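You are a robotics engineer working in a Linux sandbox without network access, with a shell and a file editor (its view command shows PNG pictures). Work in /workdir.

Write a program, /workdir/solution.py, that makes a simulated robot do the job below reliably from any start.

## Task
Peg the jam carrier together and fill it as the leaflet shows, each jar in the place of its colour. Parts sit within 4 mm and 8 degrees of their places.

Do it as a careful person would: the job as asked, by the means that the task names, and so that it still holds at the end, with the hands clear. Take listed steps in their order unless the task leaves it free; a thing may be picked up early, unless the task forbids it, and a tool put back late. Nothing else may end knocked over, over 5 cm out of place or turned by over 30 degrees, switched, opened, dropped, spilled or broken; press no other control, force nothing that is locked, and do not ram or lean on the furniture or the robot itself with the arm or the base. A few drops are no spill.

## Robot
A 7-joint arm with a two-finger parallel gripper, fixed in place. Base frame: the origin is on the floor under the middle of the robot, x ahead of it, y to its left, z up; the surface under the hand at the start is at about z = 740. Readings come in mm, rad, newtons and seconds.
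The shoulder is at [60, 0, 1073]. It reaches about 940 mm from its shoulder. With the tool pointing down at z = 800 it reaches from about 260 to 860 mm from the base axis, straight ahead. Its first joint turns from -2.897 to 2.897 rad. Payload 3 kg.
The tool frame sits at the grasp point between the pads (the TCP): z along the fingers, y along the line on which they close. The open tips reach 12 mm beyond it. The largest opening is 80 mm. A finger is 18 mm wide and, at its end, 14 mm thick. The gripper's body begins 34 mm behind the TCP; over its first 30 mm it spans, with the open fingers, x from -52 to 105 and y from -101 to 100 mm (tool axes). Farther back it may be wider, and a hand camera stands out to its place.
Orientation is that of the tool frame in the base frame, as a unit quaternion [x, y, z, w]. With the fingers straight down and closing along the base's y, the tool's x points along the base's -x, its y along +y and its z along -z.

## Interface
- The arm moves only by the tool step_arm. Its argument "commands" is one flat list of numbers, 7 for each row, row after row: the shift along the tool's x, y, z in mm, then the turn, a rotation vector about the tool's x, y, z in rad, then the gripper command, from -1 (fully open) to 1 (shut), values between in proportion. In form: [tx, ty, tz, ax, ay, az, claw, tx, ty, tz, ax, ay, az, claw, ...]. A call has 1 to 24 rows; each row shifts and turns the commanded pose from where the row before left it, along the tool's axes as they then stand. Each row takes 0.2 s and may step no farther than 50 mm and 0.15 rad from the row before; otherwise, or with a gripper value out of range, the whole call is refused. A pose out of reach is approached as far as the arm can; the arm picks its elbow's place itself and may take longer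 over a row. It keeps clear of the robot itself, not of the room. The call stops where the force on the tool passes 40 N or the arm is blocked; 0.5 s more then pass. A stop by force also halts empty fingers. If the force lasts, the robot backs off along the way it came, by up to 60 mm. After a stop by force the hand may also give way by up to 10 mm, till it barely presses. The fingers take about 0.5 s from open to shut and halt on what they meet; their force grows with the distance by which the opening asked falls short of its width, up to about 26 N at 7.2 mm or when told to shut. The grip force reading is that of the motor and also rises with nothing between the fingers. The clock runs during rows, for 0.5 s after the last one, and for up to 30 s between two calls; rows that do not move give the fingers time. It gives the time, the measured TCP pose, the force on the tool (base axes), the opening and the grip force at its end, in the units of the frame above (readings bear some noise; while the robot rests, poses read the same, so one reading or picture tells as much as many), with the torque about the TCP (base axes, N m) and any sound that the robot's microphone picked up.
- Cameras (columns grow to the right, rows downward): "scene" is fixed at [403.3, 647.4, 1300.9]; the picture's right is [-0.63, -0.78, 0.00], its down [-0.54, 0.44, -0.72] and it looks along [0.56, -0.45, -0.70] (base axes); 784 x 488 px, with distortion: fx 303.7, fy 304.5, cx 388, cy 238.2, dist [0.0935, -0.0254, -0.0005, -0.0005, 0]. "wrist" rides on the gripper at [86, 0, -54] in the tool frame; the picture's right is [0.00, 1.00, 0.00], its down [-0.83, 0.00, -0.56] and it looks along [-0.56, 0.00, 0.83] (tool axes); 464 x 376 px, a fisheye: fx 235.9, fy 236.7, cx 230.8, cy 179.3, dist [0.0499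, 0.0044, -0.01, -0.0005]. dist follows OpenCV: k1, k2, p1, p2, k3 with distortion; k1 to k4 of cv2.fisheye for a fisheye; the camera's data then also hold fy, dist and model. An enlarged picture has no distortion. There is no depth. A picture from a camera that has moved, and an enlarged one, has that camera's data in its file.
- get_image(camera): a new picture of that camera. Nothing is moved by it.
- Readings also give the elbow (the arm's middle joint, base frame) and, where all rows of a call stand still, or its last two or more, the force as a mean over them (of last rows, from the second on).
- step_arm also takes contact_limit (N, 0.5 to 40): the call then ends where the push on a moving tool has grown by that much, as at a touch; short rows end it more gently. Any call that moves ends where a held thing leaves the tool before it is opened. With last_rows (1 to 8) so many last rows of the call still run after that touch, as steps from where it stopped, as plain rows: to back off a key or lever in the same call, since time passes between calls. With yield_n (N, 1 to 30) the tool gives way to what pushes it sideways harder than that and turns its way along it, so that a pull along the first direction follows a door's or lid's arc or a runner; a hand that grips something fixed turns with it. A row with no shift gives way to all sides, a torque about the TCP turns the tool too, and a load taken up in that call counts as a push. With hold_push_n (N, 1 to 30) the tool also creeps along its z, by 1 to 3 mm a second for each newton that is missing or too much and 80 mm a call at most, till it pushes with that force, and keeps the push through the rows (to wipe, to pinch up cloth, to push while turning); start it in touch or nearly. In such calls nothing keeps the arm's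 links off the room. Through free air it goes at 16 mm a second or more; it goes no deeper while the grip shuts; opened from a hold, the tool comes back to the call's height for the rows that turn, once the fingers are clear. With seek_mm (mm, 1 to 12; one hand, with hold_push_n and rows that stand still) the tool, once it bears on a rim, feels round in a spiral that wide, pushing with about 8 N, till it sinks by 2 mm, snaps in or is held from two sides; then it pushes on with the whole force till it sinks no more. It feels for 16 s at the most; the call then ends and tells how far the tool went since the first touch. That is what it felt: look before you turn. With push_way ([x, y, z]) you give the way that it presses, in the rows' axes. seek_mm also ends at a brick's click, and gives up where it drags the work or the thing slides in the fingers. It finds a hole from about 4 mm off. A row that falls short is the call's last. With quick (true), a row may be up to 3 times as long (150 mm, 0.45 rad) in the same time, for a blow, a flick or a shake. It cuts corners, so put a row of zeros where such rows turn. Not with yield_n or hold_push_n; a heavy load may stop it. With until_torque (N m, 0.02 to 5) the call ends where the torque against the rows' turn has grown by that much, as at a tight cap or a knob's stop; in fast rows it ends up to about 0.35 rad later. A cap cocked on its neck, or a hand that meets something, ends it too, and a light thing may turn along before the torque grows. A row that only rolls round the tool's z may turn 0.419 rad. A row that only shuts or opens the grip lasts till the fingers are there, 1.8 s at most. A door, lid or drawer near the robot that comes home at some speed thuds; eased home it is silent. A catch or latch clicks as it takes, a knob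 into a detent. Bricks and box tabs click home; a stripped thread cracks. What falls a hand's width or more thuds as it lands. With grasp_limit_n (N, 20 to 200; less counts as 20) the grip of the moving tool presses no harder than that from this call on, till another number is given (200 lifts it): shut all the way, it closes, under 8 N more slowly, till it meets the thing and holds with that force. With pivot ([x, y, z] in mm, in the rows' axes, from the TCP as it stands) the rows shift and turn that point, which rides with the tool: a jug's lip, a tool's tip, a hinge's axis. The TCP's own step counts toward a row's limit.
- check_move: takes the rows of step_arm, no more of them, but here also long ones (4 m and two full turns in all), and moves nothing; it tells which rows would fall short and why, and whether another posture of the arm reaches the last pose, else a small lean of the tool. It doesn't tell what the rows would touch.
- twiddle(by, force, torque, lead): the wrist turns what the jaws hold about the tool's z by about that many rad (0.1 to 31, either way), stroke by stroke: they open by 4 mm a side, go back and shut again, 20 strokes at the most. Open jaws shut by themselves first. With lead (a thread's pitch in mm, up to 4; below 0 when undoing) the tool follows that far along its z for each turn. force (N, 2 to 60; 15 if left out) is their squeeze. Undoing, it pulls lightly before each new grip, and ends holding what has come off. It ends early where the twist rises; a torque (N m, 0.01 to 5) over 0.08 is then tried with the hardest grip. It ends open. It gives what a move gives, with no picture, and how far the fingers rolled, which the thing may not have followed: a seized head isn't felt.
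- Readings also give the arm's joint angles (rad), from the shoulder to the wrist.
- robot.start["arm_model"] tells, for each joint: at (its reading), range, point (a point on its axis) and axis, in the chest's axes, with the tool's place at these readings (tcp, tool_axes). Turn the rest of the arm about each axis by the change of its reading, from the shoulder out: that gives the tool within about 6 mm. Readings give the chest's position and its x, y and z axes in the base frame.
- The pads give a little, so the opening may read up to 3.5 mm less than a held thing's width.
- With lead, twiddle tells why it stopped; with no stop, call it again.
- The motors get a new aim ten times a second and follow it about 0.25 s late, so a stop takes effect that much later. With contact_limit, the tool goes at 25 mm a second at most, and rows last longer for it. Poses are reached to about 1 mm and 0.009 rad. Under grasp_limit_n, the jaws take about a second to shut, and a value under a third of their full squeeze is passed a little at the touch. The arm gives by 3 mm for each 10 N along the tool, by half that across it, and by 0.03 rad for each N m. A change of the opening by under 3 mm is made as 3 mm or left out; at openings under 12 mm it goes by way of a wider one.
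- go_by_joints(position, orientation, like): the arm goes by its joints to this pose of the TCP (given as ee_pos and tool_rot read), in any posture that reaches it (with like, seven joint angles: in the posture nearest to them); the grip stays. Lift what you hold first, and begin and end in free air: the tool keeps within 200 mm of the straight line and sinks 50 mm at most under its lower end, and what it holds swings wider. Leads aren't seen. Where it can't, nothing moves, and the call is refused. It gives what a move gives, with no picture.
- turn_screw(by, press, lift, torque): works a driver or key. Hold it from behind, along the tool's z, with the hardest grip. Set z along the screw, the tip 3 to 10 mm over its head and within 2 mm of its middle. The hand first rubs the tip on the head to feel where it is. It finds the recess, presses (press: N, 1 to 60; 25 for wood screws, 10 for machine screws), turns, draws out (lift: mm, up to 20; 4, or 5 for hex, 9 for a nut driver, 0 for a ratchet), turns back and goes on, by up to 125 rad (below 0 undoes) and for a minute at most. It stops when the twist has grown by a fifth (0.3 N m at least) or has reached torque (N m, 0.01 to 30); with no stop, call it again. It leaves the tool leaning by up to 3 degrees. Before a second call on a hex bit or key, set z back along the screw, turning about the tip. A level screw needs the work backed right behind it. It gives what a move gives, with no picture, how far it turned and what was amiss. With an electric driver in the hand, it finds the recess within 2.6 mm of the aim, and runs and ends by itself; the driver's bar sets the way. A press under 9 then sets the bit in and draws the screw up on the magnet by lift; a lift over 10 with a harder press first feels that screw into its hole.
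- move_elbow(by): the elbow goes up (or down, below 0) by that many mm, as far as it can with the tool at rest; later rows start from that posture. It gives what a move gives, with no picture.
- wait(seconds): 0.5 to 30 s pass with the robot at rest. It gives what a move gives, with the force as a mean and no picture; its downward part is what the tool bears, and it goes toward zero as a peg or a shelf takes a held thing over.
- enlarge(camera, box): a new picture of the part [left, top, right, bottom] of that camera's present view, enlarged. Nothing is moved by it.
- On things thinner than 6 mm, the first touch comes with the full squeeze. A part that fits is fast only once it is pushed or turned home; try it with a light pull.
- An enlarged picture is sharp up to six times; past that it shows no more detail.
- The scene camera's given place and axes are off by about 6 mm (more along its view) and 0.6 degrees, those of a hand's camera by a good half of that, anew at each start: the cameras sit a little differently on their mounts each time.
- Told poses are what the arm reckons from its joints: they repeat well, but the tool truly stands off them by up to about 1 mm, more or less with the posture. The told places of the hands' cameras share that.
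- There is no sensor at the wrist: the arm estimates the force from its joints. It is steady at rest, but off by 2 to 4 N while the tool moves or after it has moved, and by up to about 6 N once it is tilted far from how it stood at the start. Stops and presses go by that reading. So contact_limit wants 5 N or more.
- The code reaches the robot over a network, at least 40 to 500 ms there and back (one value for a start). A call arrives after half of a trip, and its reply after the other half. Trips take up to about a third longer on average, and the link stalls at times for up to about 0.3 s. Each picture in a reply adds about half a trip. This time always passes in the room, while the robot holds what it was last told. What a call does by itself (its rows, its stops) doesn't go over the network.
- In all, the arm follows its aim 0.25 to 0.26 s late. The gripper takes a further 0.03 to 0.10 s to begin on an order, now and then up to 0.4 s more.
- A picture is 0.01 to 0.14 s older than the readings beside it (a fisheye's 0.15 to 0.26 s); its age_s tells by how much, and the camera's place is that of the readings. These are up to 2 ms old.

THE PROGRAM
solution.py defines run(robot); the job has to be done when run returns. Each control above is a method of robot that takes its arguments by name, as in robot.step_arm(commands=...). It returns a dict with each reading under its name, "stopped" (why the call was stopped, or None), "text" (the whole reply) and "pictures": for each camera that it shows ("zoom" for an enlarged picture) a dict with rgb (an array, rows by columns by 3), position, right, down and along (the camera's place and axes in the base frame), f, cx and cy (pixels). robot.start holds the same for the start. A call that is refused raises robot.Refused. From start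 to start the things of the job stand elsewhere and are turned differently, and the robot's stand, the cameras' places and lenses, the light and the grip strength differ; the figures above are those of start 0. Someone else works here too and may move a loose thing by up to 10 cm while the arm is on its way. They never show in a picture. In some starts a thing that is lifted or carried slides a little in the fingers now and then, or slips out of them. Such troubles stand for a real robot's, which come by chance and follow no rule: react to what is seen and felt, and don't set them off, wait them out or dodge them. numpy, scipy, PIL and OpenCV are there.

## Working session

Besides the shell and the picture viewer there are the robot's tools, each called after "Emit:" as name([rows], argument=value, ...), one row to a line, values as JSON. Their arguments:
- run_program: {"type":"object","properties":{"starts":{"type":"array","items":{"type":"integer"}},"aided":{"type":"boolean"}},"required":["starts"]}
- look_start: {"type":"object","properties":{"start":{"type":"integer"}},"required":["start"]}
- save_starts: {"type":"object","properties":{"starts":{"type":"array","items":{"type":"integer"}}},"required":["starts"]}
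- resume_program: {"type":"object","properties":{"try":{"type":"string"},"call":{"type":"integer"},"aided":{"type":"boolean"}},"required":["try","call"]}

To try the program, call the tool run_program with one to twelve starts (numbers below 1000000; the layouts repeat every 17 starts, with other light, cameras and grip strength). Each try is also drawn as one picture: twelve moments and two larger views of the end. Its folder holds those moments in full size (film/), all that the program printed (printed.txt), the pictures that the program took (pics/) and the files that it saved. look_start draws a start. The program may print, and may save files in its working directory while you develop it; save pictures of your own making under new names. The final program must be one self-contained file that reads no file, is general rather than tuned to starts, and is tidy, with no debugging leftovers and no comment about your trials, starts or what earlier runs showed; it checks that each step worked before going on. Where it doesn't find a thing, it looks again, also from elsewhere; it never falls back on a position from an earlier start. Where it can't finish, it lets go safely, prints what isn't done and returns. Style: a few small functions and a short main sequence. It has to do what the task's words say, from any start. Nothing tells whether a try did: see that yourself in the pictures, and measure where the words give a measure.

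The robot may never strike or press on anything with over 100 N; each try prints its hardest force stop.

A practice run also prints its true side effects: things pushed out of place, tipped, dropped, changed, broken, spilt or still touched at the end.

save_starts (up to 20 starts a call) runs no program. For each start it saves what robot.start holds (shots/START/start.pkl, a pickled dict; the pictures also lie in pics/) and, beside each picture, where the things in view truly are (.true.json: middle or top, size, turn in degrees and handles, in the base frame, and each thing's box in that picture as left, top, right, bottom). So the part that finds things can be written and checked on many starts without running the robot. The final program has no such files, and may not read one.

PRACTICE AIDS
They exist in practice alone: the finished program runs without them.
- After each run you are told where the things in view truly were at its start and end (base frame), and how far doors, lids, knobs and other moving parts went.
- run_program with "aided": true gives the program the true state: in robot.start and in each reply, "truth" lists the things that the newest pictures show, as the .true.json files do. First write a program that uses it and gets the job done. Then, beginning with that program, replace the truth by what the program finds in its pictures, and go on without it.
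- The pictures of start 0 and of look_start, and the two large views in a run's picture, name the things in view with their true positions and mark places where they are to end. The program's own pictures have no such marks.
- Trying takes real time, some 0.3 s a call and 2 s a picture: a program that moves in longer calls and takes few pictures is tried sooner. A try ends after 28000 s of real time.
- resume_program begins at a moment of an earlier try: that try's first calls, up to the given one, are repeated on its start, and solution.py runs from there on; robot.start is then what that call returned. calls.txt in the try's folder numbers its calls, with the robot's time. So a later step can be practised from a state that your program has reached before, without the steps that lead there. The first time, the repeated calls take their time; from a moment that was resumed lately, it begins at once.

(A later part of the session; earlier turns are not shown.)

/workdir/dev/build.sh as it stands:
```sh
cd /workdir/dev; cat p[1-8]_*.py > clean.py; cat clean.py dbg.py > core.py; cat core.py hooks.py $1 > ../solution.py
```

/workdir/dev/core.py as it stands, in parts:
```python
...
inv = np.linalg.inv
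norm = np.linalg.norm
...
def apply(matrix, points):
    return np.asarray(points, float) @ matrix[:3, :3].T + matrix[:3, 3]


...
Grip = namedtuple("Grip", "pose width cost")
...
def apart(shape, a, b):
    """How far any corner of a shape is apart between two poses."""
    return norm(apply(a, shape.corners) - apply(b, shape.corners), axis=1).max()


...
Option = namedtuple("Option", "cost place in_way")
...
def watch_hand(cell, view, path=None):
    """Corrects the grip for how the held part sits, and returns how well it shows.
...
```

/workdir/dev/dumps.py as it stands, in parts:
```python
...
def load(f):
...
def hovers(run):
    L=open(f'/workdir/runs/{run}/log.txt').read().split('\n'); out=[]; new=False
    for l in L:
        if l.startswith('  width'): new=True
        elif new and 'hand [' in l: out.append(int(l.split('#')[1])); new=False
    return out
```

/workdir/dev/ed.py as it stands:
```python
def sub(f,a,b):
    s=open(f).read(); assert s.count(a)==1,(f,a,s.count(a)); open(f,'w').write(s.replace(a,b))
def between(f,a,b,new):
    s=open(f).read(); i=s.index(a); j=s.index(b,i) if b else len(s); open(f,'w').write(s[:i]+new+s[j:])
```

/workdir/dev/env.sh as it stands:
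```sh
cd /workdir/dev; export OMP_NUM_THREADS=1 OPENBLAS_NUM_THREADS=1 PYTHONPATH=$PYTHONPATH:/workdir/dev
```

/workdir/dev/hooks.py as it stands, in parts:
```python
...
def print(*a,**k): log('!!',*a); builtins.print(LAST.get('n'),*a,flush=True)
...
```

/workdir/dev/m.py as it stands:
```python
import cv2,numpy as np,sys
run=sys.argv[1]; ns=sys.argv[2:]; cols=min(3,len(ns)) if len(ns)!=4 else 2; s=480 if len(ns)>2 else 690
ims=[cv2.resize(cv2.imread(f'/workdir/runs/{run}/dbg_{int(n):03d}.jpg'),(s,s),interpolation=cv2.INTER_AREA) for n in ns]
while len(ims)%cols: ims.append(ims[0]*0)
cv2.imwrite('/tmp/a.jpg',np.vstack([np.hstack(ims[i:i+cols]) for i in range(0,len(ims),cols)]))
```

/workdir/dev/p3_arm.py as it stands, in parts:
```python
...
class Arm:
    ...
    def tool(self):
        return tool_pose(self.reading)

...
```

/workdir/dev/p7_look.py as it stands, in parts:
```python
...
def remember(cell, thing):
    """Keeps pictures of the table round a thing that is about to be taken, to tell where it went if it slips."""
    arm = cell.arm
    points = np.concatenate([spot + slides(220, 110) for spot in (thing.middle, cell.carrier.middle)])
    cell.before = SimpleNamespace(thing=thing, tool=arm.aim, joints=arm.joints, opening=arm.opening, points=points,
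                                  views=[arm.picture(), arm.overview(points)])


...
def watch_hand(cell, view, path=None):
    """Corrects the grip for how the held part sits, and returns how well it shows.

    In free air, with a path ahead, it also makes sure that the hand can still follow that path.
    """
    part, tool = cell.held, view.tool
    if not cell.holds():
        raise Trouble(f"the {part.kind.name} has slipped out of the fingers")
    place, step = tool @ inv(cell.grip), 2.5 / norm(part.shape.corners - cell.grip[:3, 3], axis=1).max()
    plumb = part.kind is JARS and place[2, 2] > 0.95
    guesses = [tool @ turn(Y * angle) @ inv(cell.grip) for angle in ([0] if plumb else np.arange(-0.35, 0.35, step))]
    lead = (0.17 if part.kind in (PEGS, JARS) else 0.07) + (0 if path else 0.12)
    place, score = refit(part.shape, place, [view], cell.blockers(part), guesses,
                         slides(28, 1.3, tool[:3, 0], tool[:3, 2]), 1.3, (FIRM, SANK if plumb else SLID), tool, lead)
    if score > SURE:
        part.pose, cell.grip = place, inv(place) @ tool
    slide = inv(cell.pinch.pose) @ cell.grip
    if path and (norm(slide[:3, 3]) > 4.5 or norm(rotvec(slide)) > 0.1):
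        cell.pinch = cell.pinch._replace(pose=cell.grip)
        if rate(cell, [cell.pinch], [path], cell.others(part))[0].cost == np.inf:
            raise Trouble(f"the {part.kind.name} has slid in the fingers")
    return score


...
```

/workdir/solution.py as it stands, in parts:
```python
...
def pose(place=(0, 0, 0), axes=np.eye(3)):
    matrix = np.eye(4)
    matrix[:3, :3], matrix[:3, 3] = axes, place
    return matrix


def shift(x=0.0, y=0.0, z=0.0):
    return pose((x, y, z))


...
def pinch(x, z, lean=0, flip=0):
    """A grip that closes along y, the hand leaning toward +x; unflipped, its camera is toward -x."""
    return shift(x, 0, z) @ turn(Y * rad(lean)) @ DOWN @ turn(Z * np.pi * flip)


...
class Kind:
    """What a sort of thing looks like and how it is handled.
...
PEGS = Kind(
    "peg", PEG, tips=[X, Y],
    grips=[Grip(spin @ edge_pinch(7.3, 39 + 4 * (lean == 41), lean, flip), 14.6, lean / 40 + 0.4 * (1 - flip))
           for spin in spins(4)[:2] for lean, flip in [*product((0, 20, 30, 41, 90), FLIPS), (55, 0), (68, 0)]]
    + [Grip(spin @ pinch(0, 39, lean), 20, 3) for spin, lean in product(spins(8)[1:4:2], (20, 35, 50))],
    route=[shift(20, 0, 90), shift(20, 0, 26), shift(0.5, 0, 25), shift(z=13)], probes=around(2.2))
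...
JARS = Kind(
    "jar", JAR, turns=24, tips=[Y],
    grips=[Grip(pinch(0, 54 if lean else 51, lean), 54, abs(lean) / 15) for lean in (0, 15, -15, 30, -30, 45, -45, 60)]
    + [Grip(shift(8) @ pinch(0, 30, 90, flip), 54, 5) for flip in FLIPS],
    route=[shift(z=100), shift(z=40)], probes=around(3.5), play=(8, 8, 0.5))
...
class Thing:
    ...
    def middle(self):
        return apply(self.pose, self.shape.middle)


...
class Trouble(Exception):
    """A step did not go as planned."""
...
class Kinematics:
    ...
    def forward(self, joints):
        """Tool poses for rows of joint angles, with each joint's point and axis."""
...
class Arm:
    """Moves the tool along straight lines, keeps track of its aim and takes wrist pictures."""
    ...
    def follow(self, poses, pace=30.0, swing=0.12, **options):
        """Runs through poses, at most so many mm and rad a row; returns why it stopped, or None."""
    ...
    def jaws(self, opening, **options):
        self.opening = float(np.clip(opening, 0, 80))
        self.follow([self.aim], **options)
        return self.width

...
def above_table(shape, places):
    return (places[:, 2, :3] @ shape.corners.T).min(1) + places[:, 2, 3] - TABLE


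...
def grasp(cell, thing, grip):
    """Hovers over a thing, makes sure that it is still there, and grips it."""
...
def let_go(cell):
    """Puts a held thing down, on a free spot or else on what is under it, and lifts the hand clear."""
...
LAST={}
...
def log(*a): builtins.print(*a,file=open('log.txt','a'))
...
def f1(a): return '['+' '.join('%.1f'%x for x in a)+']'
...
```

```bash
sleep 200; cat /tmp/o0 /tmp/o1 | sed -e 's/:[0-9.]*//g' -e 's/,[0-9]*°//g' | cut -c1-230
```

```text
0 pe13>(667) | en0 en0 pe2 pe3 pe14>(678) pe2 pe2 sh0 sh0 lo0 ja1 ja4 ja1 ja5 ja0 ja3>(239) ja0 ha0 pe6 pe0 121
1 ja0>(588) tr1>(80) | en0 en0 ja0>(703) pe3 pe13>(342) pe4 pe2 pe13>(276) pe4 sh0 sh0 lo0 ja1 ja4 ja3 ja4 ja0 ja0 ha0 pe13>(216) pe1 pe1 152
2 ja0>(174) tr2>(72) | en0 en0 pe3 pe13>(85) ja0>(340) pe3 pe2 pe2 sh0 sh0 lo0 ja1 ja4 ja1 ja5 ja1 ja0 ha0 pe5 pe1 97
3 ja0>(635) tr3>(56) | en0 en0 pe3 pe2 pe2 pe2 sh0 sh0 lo0 ja1 ja0>(804) ja4 ja1 ja5 ja0 ja0 ha0 pe1 pe1 69
4 tr3>(60) | en0 en0 ja0>(237) pe3 pe2 pe2 pe2 sh0 sh0 lo0 ja1 ja6 ja1 ja5 ja0 ja0 ha0 pe1 pe0 63
5 ja0>(733) ha0>(366) tr1>(28) | en0 en0 pe3 pe0>(353) pe2 pe15>(374) pe2 pe2 sh0 sh0 lo0 ja1 ja4 ja1 ja5 ja0 ja0 ha0 pe1 pe1 143
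6 | en0 en0 pe2 ja0>(267) pe3 pe4 pe2 sh0 sh0 lo0 ja1 ja4 ja1 ja4 ja0 ja0 ha0 pe3 pe1 72
7 ha0>(158) | en0 en0 ja0>(184) pe2 ja0>(305) pe3 pe2 pe2 sh0 sh0 lo0 ja1 ja4 ja1 ja5 ja0 ja0 ha0 pe1 pe10 101
9 | en0 en0 pe2 pe13>(422) pe3 pe1>(24) pe2 pe2 sh0 sh0 lo0 ja1 ja4 ja1 ja4 ja0 ja0 ha0 pe1 pe26>(244) pe1 130
10 | en0 en0 pe2 pe2 pe13>(338) pe2 pe2 sh0 sh0 lo0 ja1 ja4 ja1 ja4 ja0 ja1 ha0 pe1 pe1 91
11 tr3>(40) | en0 en0 pe13>(503) pe3 pe13>(494) ja0>(242) pe3 pe1>(51) pe2 pe2 sh0 sh0 lo0 ja1 ja4 ja1 ja5 ja0 ja1 ha1>(429) ha0 pe6 pe0 153
12 | en0 en0 pe4 pe3 pe2 pe6 sh0 sh0 lo0 ja1 ja4 ja1 ja5 ja0 ja0 ha0 pe16>(823) pe1 pe0 68
13 tr3>(28) | en0 en0 pe13>(158) pe2 pe12>(269) ja0>(176) pe3 pe2 pe2 sh0 sh0 lo0 ja1 ja4 ja1 ja5 ja0 ja0 ha1>(405) ha0 pe1 pe0 132
14 | en0 en0 pe2 pe2 pe2 pe2 sh0 sh0 lo0 ja1 ja4 ja1 ja4 ja0 ja0 ha0 pe1 pe1 59
15 | en0 en0 pe2 pe2 pe2 pe2 sh0 sh0 lo0 ja4 ja4 ja1 ja5 ja0 ja0 ha0 pe1 pe1 60
16 ha0>(684) tr1>(40) | en0 en0 pe3 pe3 pe2 pe13>(71) pe2 sh0 sh0 lo0 ja1 ja4 ja1 ja5 ja0 ja0 ha0 pe1 pe4 91
```

```bash
cd /workdir; cat /tmp/o0 | tail -1 | sed -e 's/:[0-9.]*//g' -e 's/,[0-9]*°//g' | cut -c1-230; ls /tmp/bash_jobs.1000/c0eb1c1df382; ps aux | grep t15 | grep -v grep | wc -l
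```

```text
8 pe13>(388) ha9>(388) tr1>(82) | en0 en0 ja0>(272) pe3 pe5 pe2 pe2 sh0 sh0 lo0 ja1 ja4 ja1 ja4 ja0 ja0 ha6>(408) ha0 pe1 pe1 129
pid
rc
stderr
stdout
waiter
0
```

```bash
cd /workdir/dev; . ./env.sh; cat > t34.py <<'EOF'
# in-hand tracker on dumps: list jumps
from dumps import *
for run in sys.argv[1:]:
    H=set(hovers(run)); n=0; t0=time.time()
    for f in sorted(glob.glob(f'/workdir/runs/{run}/v*.pkl'))[:150]:
        try: d=load(f)
        except KeyError: break
        if not d.held or d.width<2: continue
        k=int(f[-7:-4]); c=SimpleNamespace(held=d.held,grip=d.grip,pinch=Grip(d.grip,d.width,0),holds=lambda:True,blockers=d.blockers,others=lambda *a:[])
        core.rate=lambda *a:[Option(0,None,[])]
        old=d.view.tool@inv(d.grip); s=watch_hand(c,d.view,[1] if k in H else None); n+=1
        new=d.view.tool@inv(c.grip)
        if apart(d.held.shape,old,new)>2.5:
            m0,m1=apply(old,d.held.shape.middle),apply(new,d.held.shape.middle)
            t=min(d.truth,key=lambda t:norm(t['centre']-m1)) if d.truth else None
            print(run[4:],k,d.held.kind.name[:5],'H' if k in H else '-','%.2f'%s,'moved %.1f'%apart(d.held.shape,old,new),'err %.1f->%.1f'%(norm(t['centre']-m0),norm(t['centre']-m1)) if t and norm(t['centre']-m1)<30 else '',flush=True)
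    print(run,n,'%.0fs'%(time.time()-t0),flush=True)
EOF
(python3 t34.py 024_start1 024_start2 024_start8 024_start9 026_start3 026_start13 > /tmp/o0 2>&1 & python3 t34.py 024_start11 024_start5 024_start6 024_start4 026_start7 > /tmp/o1 2>&1; wait); cat /tmp/o0 /tmp/o1
```

```text
start1 40 peg - 0.87 moved 9.2 err 1.9->6.5
024_start1 26 3s
start2 64 peg - 0.92 moved 19.7 err 2.5->13.4
start2 92 peg - 0.68 moved 9.5 err 1.2->3.3
024_start2 102 6s
start8 71 peg - 0.89 moved 20.7 err 1.0->20.5
start8 160 handl - 0.91 moved 2.8 err 2.2->1.4
024_start8 93 9s
start9 63 peg - 0.90 moved 5.5 err 1.3->6.0
024_start9 91 4s
start3 2 jar H 0.94 moved 3.0 err 3.3->0.5
start3 28 end b H 0.91 moved 21.2 err 20.7->1.0
start3 30 end b - 0.92 moved 5.0 err 3.5->1.3
start3 31 end b - 0.87 moved 17.1 err 9.0->1.3
start3 32 end b - 0.91 moved 16.0 err 8.5->0.8
start3 33 end b - 0.90 moved 15.5 err 8.6->0.8
start3 34 end b - 0.89 moved 16.5 err 9.2->1.5
start3 35 end b - 0.92 moved 5.2 err 3.4->0.7
start3 36 end b - 0.93 moved 5.4 err 3.1->0.5
start3 42 end b - 0.91 moved 6.7 err 4.1->1.4
start3 43 end b - 0.89 moved 17.2 err 9.5->1.1
start3 44 end b - 0.88 moved 15.5 err 8.8->1.0
026_start3 26 9s
start13 83 peg H 0.76 moved 5.0 err 2.3->2.1
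026_start13 33 1s
024_start11 91 5s
start5 154 jar - 0.78 moved 7.2 err 7.2->0.5
start5 239 peg - 0.99 moved 21.1 err 19.4->2.1
024_start5 98 5s
start6 45 peg - 0.92 moved 5.4 err 1.3->5.2
start6 144 handl H 0.91 moved 23.1 err 11.3->0.9
024_start6 76 8s
start4 97 jar - 0.87 moved 15.2 err 13.6->1.9
024_start4 52 3s
026_start7 104 6s
```

```bash
cd /workdir/dev; . ./env.sh; sed -i "s/'%.2f'%s,'moved/'%.2f>%.2f'%(fit(d.held.shape,old,[d.view],d.blockers(d.held),FIRM,d.view.tool)[1],s),'z%d'%(old[2,3]-TABLE),'moved/" t34.py; (python3 t34.py 024_start1 024_start2 024_start8 024_start9 026_start3 026_start0 026_start10 > /tmp/o0 2>&1 & python3 t34.py 024_start5 024_start6 024_start4 026_start15 021_start7 021_start15 021_start2 > /tmp/o1 2>&1; wait); cat /tmp/o0 /tmp/o1 | grep -E "peg|jar| 3[05] "; python3 m.py 024_start8 71 ; cp /tmp/a.jpg /tmp/b.jpg;  python3 m.py 024_start2 64;  python3 -c "
import cv2,numpy as np
cv2.imwrite('/tmp/a.jpg',np.hstack([cv2.imread('/tmp/b.jpg'),cv2.imread('/tmp/a.jpg')])[::1])"
```

```text
start1 40 peg - 0.57>0.87 z2 moved 9.2 err 1.9->6.5
start2 64 peg - 0.53>0.92 z27 moved 19.7 err 2.5->13.4
start2 92 peg - 0.37>0.68 z3 moved 9.5 err 1.2->3.3
start8 71 peg - 0.55>0.89 z3 moved 20.7 err 1.0->20.5
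start9 63 peg - 0.55>0.90 z2 moved 5.5 err 1.3->6.0
start3 2 jar H 0.42>0.94 z80 moved 3.0 err 3.3->0.5
start3 30 end b - 0.55>0.92 z0 moved 5.0 err 3.5->1.3
start3 35 end b - 0.52>0.92 z0 moved 5.2 err 3.4->0.7
start0 63 peg - 0.56>0.87 z2 moved 6.6 err 1.4->5.0
start10 49 peg - 0.32>0.78 z87 moved 35.8 err 1.8->27.1
start5 154 jar - 0.41>0.78 z124 moved 7.2 err 7.2->0.5
start5 239 peg - 0.37>0.99 z212 moved 21.1 err 19.4->2.1
start6 45 peg - 0.62>0.92 z3 moved 5.4 err 1.3->5.2
start4 97 jar - 0.48>0.87 z123 moved 15.2 err 13.6->1.9
start15 32 peg - 0.54>0.84 z3 moved 8.2 err 1.2->2.2
start15 41 peg - 0.53>0.86 z3 moved 5.8 err 0.8->2.3
start15 61 peg - 0.12>0.60 z87 moved 27.1 err 3.1->20.6
start7 23 peg - 0.54>0.85 z3 moved 4.7 err 1.1->2.1
start7 158 peg H 0.64>0.82 z212 moved 6.8 err 1.3->3.4
start7 159 peg - 0.64>0.95 z145 moved 4.8 err 3.2->6.6
start15 31 peg - 0.57>0.87 z2 moved 5.7 err 1.5->2.7
start15 40 peg - 0.57>0.87 z3 moved 5.3 err 1.0->2.6
start2 49 peg - 0.65>0.96 z56 moved 22.5 err 0.9->14.5
start2 56 peg - 0.67>0.96 z56 moved 15.0 err 1.6->10.3
start2 77 peg - 0.61>0.90 z80 moved 20.0 err 1.4->11.0
```

View /tmp/a.jpg

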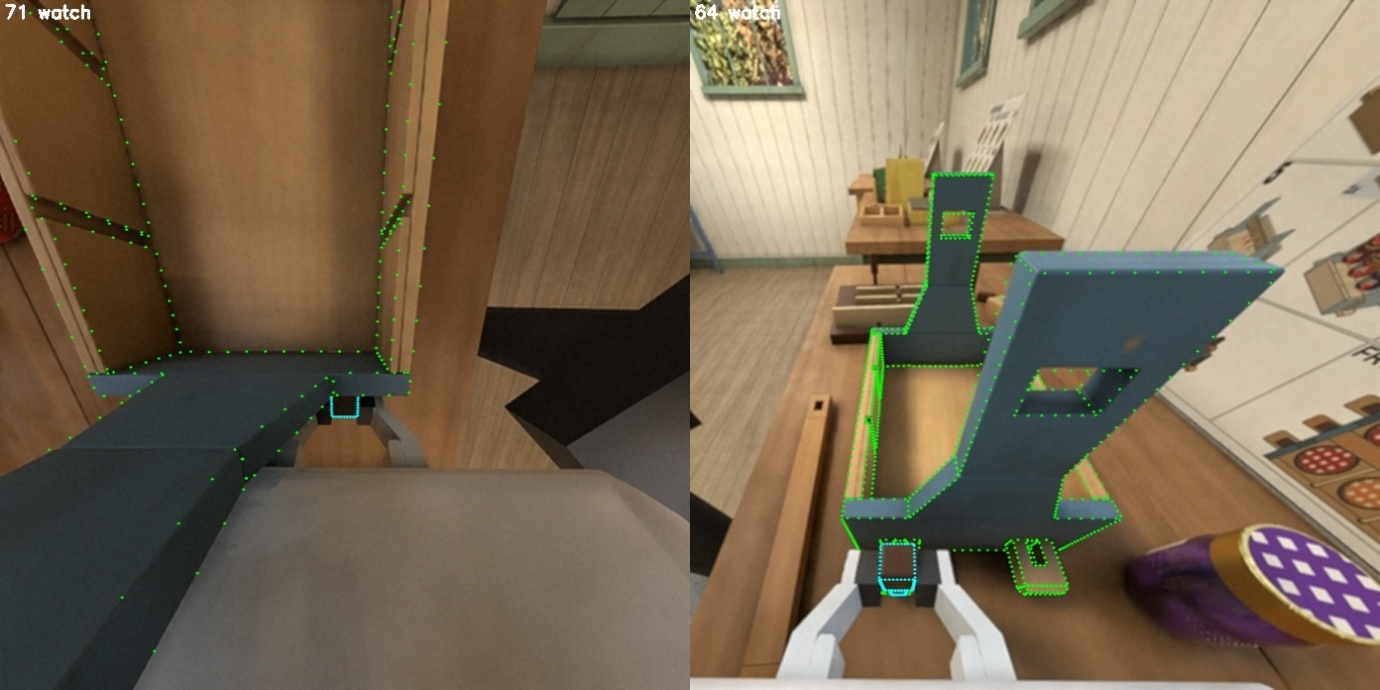

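```bash
cd /workdir/dev; . ./env.sh; cat > /tmp/e.py <<'EOF'
from ed import *
sub('p7_look.py','''    lead = (0.17 if part.kind in (PEGS, JARS) else 0.07) + (0 if path else 0.12)
''','''    lead = {PEGS: (0.2, 1), JARS: (0.17, 0.25)}.get(part.kind, (0.07, 0.19))[path is None]
''')
sub('p7_look.py','''    In free air, with a path ahead, it also makes sure that the hand can still follow that path.
''','''    In free air, with a path ahead, it more readily takes the part to have slid, and makes sure that the hand
    can still follow that path. At the carrier, too little of a peg shows to tell a slide.
''')
EOF
python3 /tmp/e.py; cat > drop.py <<'EOF'
# ---- DEV ONLY: deliberate drops, to test the recovery
ODDS={'peg':.9,'jar':.3,'end board':0,'short divider':0,'long divider':0,'handle':0,'trough':0}
LAST['stop']=7; LAST['cap']=3300
def _let_fall(cell,poses,pace):
    arm=cell.arm; real=arm.robot; claw=1-(cell.pinch.width+6)/40
    class R:
        def step_arm(s,commands,**k):
            c=list(commands); n=len(c)//7
            for i in range(max(0,n-3),n): c[7*i+6]=claw
            return real.step_arm(commands=c,**k)
    arm.robot=R()
    try: arm.follow(poses,pace=pace)
    finally: arm.robot=real
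    arm.jaws(0); raise Trouble('DEV DROP')
_PICK=pick
def pick(cell,thing,plan):
    r=LAST.setdefault('rng',np.random.default_rng(int(abs(cell.carrier.pose[0,3])*1000)))
    if getattr(thing,'fell',0) or r.random()>ODDS[thing.kind.name]: return _PICK(cell,thing,plan)
    thing.fell=1; arm=cell.arm
    if r.random()<.75:
        h=r.uniform(30,150); log('DROP',thing.kind.name,'lift %d'%h,'at',f1(thing.middle[:2]),'call',NC[0])
        thing.pose=plan.start; remember(cell,thing); grasp(cell,thing,plan.grip); _let_fall(cell,[shift(z=h)@arm.aim],12)
    _PICK(cell,thing,plan); LAST['fall']=(cell,r.uniform(40,120))
_SW=Arm.swing
def _swing(self,goal,joints):
    if not LAST.get('fall'): return _SW(self,goal,joints)
    cell,far=LAST.pop('fall'); T=self.kinematics.forward(np.linspace(self.joints,joints,40))[0]
    k=min(20,int(np.argmax(np.r_[norm(T[:,:3,3]-T[0,:3,3],axis=1)>far,True])))
    log('DROP',cell.held.kind.name,'swing %d'%far,'height %d'%above_table(cell.held.shape,(self.tool@inv(cell.grip))[None])[0],'call',NC[0])
    _let_fall(cell,[T[k]],35)
Arm.swing=_swing
_P2=persist
def persist(cell,step,*a):
    try: return _P2(cell,step,*a)
    except Trouble as t:
        print('GAVE UP:',t); let_go(cell); cell.held=None; cell.trail=[]
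        if cell.latest in cell.things and cell.latest is not cell.carrier: cell.latest.kind=Kind('junk',cell.latest.shape)
        KINDS['junk']=cell.latest.kind
REPEATS=2
EOF
sh build.sh drop.py; python3 -c "import ast;ast.parse(open('/workdir/solution.py').read())"
```

```text
(no output)
```

Emit:
run_program(starts=[20,27,29,31,32,34], aided=true)

```text
start 20: the program ran to its end; ended at 1352 s after 768 calls; force stops 0; side effects: none; picture: runs/027_start20/film.png
truly, at the start (base frame, mm): carrier trough middle [306.0, 590.0, 770.0], turned -102.0 degrees; end board middle [-60.0, 482.0, 826.0], turned 1.0 degrees; short divider middle [26.0, 484.0, 763.0], turned 1.0 degrees; end board middle [-18.0, 483.0, 826.0], turned 1.0 degrees; short divider middle [66.0, 485.0, 763.0], turned 1.0 degrees; long divider middle [106.0, 485.0, 763.0], turned 91.0 degrees; handle bar middle [375.0, 382.0, 746.0], turned 172.0 degrees; peg middle [-39.0, 655.0, 766.0], turned 26.0 degrees; peg middle [25.0, 775.0, 766.0], turned -1.0 degrees; peg middle [163.0, 524.0, 766.0], turned 101.0 degrees; peg middle [-96.0, 672.0, 766.0], turned 22.0 degrees; peg middle [130.0, 749.0, 766.0], turned -152.0 degrees; peg middle [167.0, 615.0, 766.0], turned 43.0 degrees; strawberry jam jar middle [669.0, 608.0, 773.0], turned 52.0 degrees; strawberry jam jar middle [456.0, 481.0, 773.0], turned -178.0 degrees; peach jam jar middle [623.0, 515.0, 773.0], turned -77.0 degrees
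truly, at the end (base frame, mm): carrier trough middle [345.0, 550.0, 770.0], turned 153.0 degrees; end board middle [249.0, 600.0, 821.0], turned -27.0 degrees; short divider middle [26.0, 484.0, 763.0], turned 1.0 degrees; end board middle [443.0, 499.0, 821.0], turned 152.0 degrees; short divider middle [66.0, 485.0, 763.0], turned 1.0 degrees; long divider middle [106.0, 485.0, 763.0], turned 91.0 degrees; handle bar middle [375.0, 382.0, 746.0], turned 172.0 degrees; peg middle [-39.0, 655.0, 766.0], turned 26.0 degrees; peg middle [216.0, 566.0, 769.0], turned -27.0 degrees; peg middle [434.0, 453.0, 769.0], turned 152.0 degrees; peg middle [-96.0, 672.0, 766.0], turned 22.0 degrees; peg middle [146.0, 653.0, 747.0], turned 139.0 degrees; strawberry jam jar middle [-180.0, 446.0, 773.0], turned -138.0 degrees; peach jam jar middle [623.0, 515.0, 773.0], turned -77.0 degrees; peach jam jar middle [717.0, 400.0, 773.0], turned -106.0 degrees; grape jam jar middle [573.0, 664.0, 773.0], turned 53.0 degrees
0 DEV DROP; trying again
0 the arm stopped: stopped in row 1: the held thing left the tool; the commanded pose is now the measured one; trying again
3 DEV DROP; trying again
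4 DEV DROP; trying again
4 I find no way to take the peg; trying again
4 GAVE UP: I find no way to take the peg
5 DEV DROP; trying again
6 DEV DROP; trying again
6 I cannot find the peg; trying again
7 END real 1746 calls 763

start 27: the program ran to its end; ended at 1187 s after 464 calls; force stops 0; side effects: none; picture: runs/027_start27/film.png
truly, at the start (base frame, mm): carrier trough middle [466.0, 389.0, 770.0], turned -32.0 degrees; end board middle [59.0, 580.0, 826.0], turned -43.0 degrees; short divider middle [122.0, 522.0, 763.0], turned -43.0 degrees; end board middle [90.0, 551.0, 826.0], turned -43.0 degrees; short divider middle [152.0, 495.0, 763.0], turned -43.0 degrees; long divider middle [181.0, 467.0, 763.0], turned 47.0 degrees; handle bar middle [309.0, 241.0, 746.0], turned -35.0 degrees; peg middle [151.0, 723.0, 766.0], turned 87.0 degrees; peg middle [104.0, 706.0, 766.0], turned 134.0 degrees; peg middle [367.0, 573.0, 766.0], turned 59.0 degrees; peg middle [389.0, 654.0, 766.0], turned -163.0 degrees; peg middle [332.0, 322.0, 766.0], turned -74.0 degrees; peg middle [291.0, 478.0, 766.0], turned 57.0 degrees; strawberry jam jar middle [574.0, 133.0, 773.0], turned 42.0 degrees; strawberry jam jar middle [695.0, 301.0, 773.0], turned 157.0 degrees; peach jam jar middle [843.0, 226.0, 773.0], turned -178.0 degrees
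truly, at the end (base frame, mm): carrier trough middle [465.0, 389.0, 770.0], turned -32.0 degrees; end board middle [373.0, 447.0, 821.0], turned -32.0 degrees; short divider middle [122.0, 522.0, 763.0], turned -43.0 degrees; end board middle [557.0, 332.0, 821.0], turned 148.0 degrees; short divider middle [152.0, 495.0, 763.0], turned -43.0 degrees; long divider middle [181.0, 468.0, 763.0], turned 47.0 degrees; handle bar middle [779.0, -31.0, 746.0], turned -115.0 degrees; peg middle [151.0, 764.0, 747.0], turned -92.0 degrees; peg middle [104.0, 706.0, 766.0], turned 134.0 degrees; peg middle [404.0, 588.0, 747.0], turned 117.0 degrees; peg middle [389.0, 655.0, 766.0], turned -162.0 degrees; peg middle [34.0, 713.0, 747.0], turned 88.0 degrees; strawberry jam jar middle [574.0, 133.0, 773.0], turned 42.0 degrees; strawberry jam jar middle [466.0, 144.0, 773.0], turned -58.0 degrees; peach jam jar middle [843.0, 226.0, 773.0], turned -178.0 degrees; peach jam jar middle [642.0, 233.0, 773.0], turned 30.0 degrees
3 DEV DROP; trying again
3 GAVE UP: DEV DROP
4 DEV DROP; trying again
5 DEV DROP; trying again
5 GAVE UP: DEV DROP
6 DEV DROP; trying again
6 GAVE UP: DEV DROP
7 END real 1581 calls 464

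start 29: the program ran to its end; ended at 1531 s after 714 calls; force stops 0; side effects: none; picture: runs/027_start29/film.png
truly, at the start (base frame, mm): carrier trough middle [343.0, 377.0, 770.0], turned -43.0 degrees; end board middle [14.0, 671.0, 826.0], turned -47.0 degrees; short divider middle [72.0, 608.0, 763.0], turned -47.0 degrees; end board middle [42.0, 640.0, 826.0], turned -47.0 degrees; short divider middle [99.0, 578.0, 763.0], turned -47.0 degrees; long divider middle [126.0, 549.0, 763.0], turned 43.0 degrees; handle bar middle [232.0, 279.0, 746.0], turned -54.0 degrees; peg middle [217.0, 849.0, 766.0], turned -35.0 degrees; peg middle [175.0, 792.0, 766.0], turned 68.0 degrees; peg middle [429.0, 574.0, 766.0], turned 114.0 degrees; peg middle [45.0, 795.0, 766.0], turned 84.0 degrees; peg middle [9.0, 737.0, 766.0], turned 140.0 degrees; peg middle [363.0, 612.0, 766.0], turned 112.0 degrees; strawberry jam jar middle [591.0, 377.0, 773.0], turned 169.0 degrees; strawberry jam jar middle [444.0, 106.0, 773.0], turned -78.0 degrees; peach jam jar middle [676.0, 68.0, 773.0], turned 120.0 degrees
truly, at the end (base frame, mm): carrier trough middle [342.0, 378.0, 770.0], turned -43.0 degrees; end board middle [263.0, 452.0, 821.0], turned -43.0 degrees; short divider middle [72.0, 608.0, 763.0], turned -47.0 degrees; end board middle [421.0, 304.0, 821.0], turned 137.0 degrees; short divider middle [99.0, 578.0, 763.0], turned -47.0 degrees; long divider middle [126.0, 549.0, 763.0], turned 43.0 degrees; handle bar middle [232.0, 279.0, 746.0], turned -54.0 degrees; peg middle [217.0, 849.0, 766.0], turned -35.0 degrees; peg middle [175.0, 792.0, 766.0], turned 68.0 degrees; peg middle [402.0, 262.0, 769.0], turned 137.0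 degrees; peg middle [43.0, 765.0, 747.0], turned -96.0 degrees; peg middle [284.0, 495.0, 769.0], turned -43.0 degrees; peg middle [462.0, 328.0, 769.0], turned -43.0 degrees; strawberry jam jar middle [553.0, 29.0, 773.0], turned -51.0 degrees; strawberry jam jar middle [444.0, 106.0, 773.0], turned -78.0 degrees; peach jam jar middle [676.0, 68.0, 773.0], turned 120.0 degrees
3 DEV DROP; trying again
4 DEV DROP; trying again
4 the arm stopped: the held thing left the tool; the commanded pose is now the measured one; trying again
6 DEV DROP; trying again
6 I cannot find the peg; trying again
6 GAVE UP: I cannot find the peg
7 END real 1958 calls 714

start 31: the program ran to its end; ended at 651 s after 437 calls; force stops 0; side effects: none; picture: runs/027_start31/film.png
truly, at the start (base frame, mm): carrier trough middle [485.0, 283.0, 770.0], turned -45.0 degrees; end board middle [182.0, 545.0, 826.0], turned -49.0 degrees; short divider middle [239.0, 480.0, 763.0], turned -49.0 degrees; end board middle [210.0, 513.0, 826.0], turned -49.0 degrees; short divider middle [265.0, 450.0, 763.0], turned -49.0 degrees; long divider middle [291.0, 420.0, 763.0], turned 41.0 degrees; handle bar middle [424.0, 176.0, 746.0], turned -47.0 degrees; peg middle [484.0, 661.0, 766.0], turned -62.0 degrees; peg middle [420.0, 691.0, 766.0], turned 11.0 degrees; peg middle [554.0, 498.0, 766.0], turned 121.0 degrees; peg middle [291.0, 287.0, 766.0], turned 138.0 degrees; peg middle [244.0, 674.0, 766.0], turned 38.0 degrees; peg middle [313.0, 667.0, 766.0], turned 58.0 degrees; strawberry jam jar middle [569.0, 39.0, 773.0], turned 21.0 degrees; strawberry jam jar middle [729.0, 289.0, 773.0], turned 112.0 degrees; peach jam jar middle [691.0, 140.0, 773.0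], turned -165.0 degrees
truly, at the end (base frame, mm): carrier trough middle [486.0, 283.0, 770.0], turned -45.0 degrees; end board middle [409.0, 359.0, 821.0], turned -45.0 degrees; short divider middle [239.0, 480.0, 763.0], turned -49.0 degrees; end board middle [562.0, 206.0, 821.0], turned 135.0 degrees; short divider middle [265.0, 450.0, 763.0], turned -49.0 degrees; long divider middle [291.0, 420.0, 763.0], turned 41.0 degrees; handle bar middle [424.0, 176.0, 746.0], turned -47.0 degrees; peg middle [431.0, 401.0, 769.0], turned 135.0 degrees; peg middle [420.0, 691.0, 766.0], turned 11.0 degrees; peg middle [604.0, 228.0, 769.0], turned 135.0 degrees; peg middle [541.0, 164.0, 769.0], turned -45.0 degrees; peg middle [244.0, 674.0, 766.0], turned 38.0 degrees; peg middle [367.0, 337.0, 769.0], turned 135.0 degrees; strawberry jam jar middle [569.0, 39.0, 773.0], turned 21.0 degrees; strawberry jam jar middle [729.0, 289.0, 773.0], turned 112.0 degrees; peach jam jar middle [691.0, 140.0, 773.0], turned -165.0 degrees
4 DEV DROP; trying again
5 DEV DROP; trying again
6 DEV DROP; trying again
7 END real 915 calls 437

start 32: the program ran to its end; ended at 636 s after 369 calls; force stops 0; side effects: none; picture: runs/027_start32/film.png
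truly, at the start (base frame, mm): carrier trough middle [452.0, 305.0, 770.0], turned -48.0 degrees; end board middle [98.0, 552.0, 826.0], turned -38.0 degrees; short divider middle [166.0, 500.0, 763.0], turned -38.0 degrees; end board middle [131.0, 527.0, 826.0], turned -38.0 degrees; short divider middle [197.0, 475.0, 763.0], turned -38.0 degrees; long divider middle [229.0, 451.0, 763.0], turned 52.0 degrees; handle bar middle [480.0, 52.0, 746.0], turned -63.0 degrees; peg middle [517.0, 497.0, 766.0], turned -152.0 degrees; peg middle [223.0, 666.0, 766.0], turned 19.0 degrees; peg middle [239.0, 718.0, 766.0], turned 156.0 degrees; peg middle [467.0, 506.0, 766.0], turned -64.0 degrees; peg middle [558.0, 452.0, 766.0], turned 170.0 degrees; peg middle [579.0, 357.0, 766.0], turned -60.0 degrees; strawberry jam jar middle [640.0, -90.0, 773.0], turned -111.0 degrees; strawberry jam jar middle [890.0, 195.0, 773.0], turned -47.0 degrees; peach jam jar middle [743.0, 40.0, 773.0], turned 120.0 degrees
truly, at the end (base frame, mm): carrier trough middle [451.0, 306.0, 770.0], turned -48.0 degrees; end board middle [379.0, 386.0, 821.0], turned -48.0 degrees; short divider middle [166.0, 500.0, 763.0], turned -38.0 degrees; end board middle [525.0, 225.0, 821.0], turned 132.0 degrees; short divider middle [197.0, 475.0, 763.0], turned -38.0 degrees; long divider middle [229.0, 451.0, 763.0], turned 52.0 degrees; handle bar middle [480.0, 52.0, 746.0], turned -63.0 degrees; peg middle [403.0, 427.0, 769.0], turned -48.0 degrees; peg middle [336.0, 367.0, 769.0], turned -48.0 degrees; peg middle [239.0, 718.0, 766.0], turned 156.0 degrees; peg middle [590.0, 445.0, 747.0], turned -16.0 degrees; peg middle [555.0, 369.0, 747.0], turned -160.0 degrees; strawberry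 jam jar middle [640.0, -90.0, 773.0], turned -111.0 degrees; strawberry jam jar middle [890.0, 195.0, 773.0], turned -47.0 degrees; peach jam jar middle [743.0, 40.0, 773.0], turned 120.0 degrees; peach jam jar middle [697.0, 265.0, 773.0], turned -34.0 degrees
3 DEV DROP; trying again
3 GAVE UP: DEV DROP
4 DEV DROP; trying again
5 DEV DROP; trying again
6 DEV DROP; trying again
7 END real 930 calls 369

start 34: the program ran to its end; ended at 693 s after 424 calls; force stops 0; side effects: none; picture: runs/027_start34/film.png
truly, at the start (base frame, mm): carrier trough middle [583.0, 99.0, 770.0], turned -91.0 degrees; end board middle [522.0, 512.0, 826.0], turned -93.0 degrees; short divider middle [517.0, 426.0, 763.0], turned -93.0 degrees; end board middle [519.0, 470.0, 826.0], turned -93.0 degrees; short divider middle [515.0, 386.0, 763.0], turned -93.0 degrees; long divider middle [512.0, 346.0, 763.0], turned -3.0 degrees; handle bar middle [468.0, -191.0, 746.0], turned -91.0 degrees; peg middle [455.0, 286.0, 766.0], turned 53.0 degrees; peg middle [567.0, 595.0, 766.0], turned 44.0 degrees; peg middle [516.0, 276.0, 766.0], turned -154.0 degrees; peg middle [814.0, 412.0, 766.0], turned 160.0 degrees; peg middle [673.0, 276.0, 766.0], turned 144.0 degrees; peg middle [707.0, 307.0, 766.0], turned 98.0 degrees; strawberry jam jar middle [413.0, 83.0, 773.0], turned -170.0 degrees; strawberry jam jar middle [737.0, -208.0, 773.0], turned -100.0 degrees; peach jam jar middle [574.0, -198.0, 773.0], turned -63.0 degrees
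truly, at the end (base frame, mm): carrier trough middle [583.0, 103.0, 770.0], turned -90.0 degrees; end board middle [584.0, 211.0, 821.0], turned -90.0 degrees; short divider middle [517.0, 426.0, 763.0], turned -93.0 degrees; end board middle [583.0, -6.0, 821.0], turned 90.0 degrees; short divider middle [515.0, 386.0, 763.0], turned -93.0 degrees; long divider middle [512.0, 346.0, 763.0], turned -3.0 degrees; handle bar middle [468.0, -191.0, 746.0], turned -91.0 degrees; peg middle [567.0, 595.0, 766.0], turned 44.0 degrees; peg middle [814.0, 412.0, 766.0], turned 160.0 degrees; peg middle [539.0, 226.0, 769.0], turned -91.0 degrees; peg middle [629.0, 225.0, 769.0], turned 89.0 degrees; strawberry jam jar middle [413.0, 83.0, 773.0], turned -170.0 degrees; peach jam jar middle [831.0, -399.0, 773.0], turned 116.0 degrees; grape jam jar middle [750.0, 175.0, 773.0], turned 159.0 degrees; board rack middle [517.0, 428.0, 748.0], turned -93.0 degrees; peg block middle [710.0, 400.0, 753.0], turned -90.0 degrees
0 DEV DROP; trying again
3 DEV DROP; trying again
5 DEV DROP; trying again
6 DEV DROP; trying again
7 END real 982 calls 424
```

```bash
cd /workdir; ls; wc -l dev/p*.py dev/hooks.py dev/drop.py; ls runs | tail -20
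```

```text
dev
layouts.txt
m.png
m1.png
m2.png
pics
runs
shots
solution.py
start0
04:00 launching run 024 (aided, base flow)
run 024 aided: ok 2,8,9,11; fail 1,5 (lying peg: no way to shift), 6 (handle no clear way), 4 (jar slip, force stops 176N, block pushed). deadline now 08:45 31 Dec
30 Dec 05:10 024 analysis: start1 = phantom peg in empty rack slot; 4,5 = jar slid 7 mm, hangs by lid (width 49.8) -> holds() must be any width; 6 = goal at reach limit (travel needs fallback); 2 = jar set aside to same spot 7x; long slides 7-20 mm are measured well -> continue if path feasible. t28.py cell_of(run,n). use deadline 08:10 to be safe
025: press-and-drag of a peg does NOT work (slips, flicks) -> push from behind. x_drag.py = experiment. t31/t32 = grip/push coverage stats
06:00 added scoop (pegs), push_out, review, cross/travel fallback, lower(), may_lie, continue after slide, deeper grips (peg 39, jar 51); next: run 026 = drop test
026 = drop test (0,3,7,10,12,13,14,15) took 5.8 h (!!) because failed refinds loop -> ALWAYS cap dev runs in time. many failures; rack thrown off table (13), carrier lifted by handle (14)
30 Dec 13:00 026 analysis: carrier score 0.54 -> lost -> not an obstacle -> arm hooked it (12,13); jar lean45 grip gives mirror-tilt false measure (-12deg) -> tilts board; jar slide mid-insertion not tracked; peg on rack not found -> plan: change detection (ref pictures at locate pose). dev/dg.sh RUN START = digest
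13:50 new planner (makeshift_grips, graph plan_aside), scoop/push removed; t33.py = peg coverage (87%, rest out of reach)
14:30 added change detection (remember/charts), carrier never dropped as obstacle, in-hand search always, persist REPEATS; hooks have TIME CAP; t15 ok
  359 dev/p1_geom.py
  214 dev/p2_view.py
  164 dev/p3_arm.py
  129 dev/p4_cell.py
   80 dev/p5_find.py
  151 dev/p6_plan.py
  342 dev/p7_look.py
  313 dev/p8_main.py
   13 dev/pv.py
  144 dev/hooks.py
   39 dev/drop.py
 1948 total
024_start8
024_start9
025_start10
025_start3
025_start7
026_start0
026_start10
026_start12
026_start13
026_start14
026_start15
026_start3
026_start7
027_start20
027_start27
027_start29
027_start31
027_start32
027_start34
tmp
```

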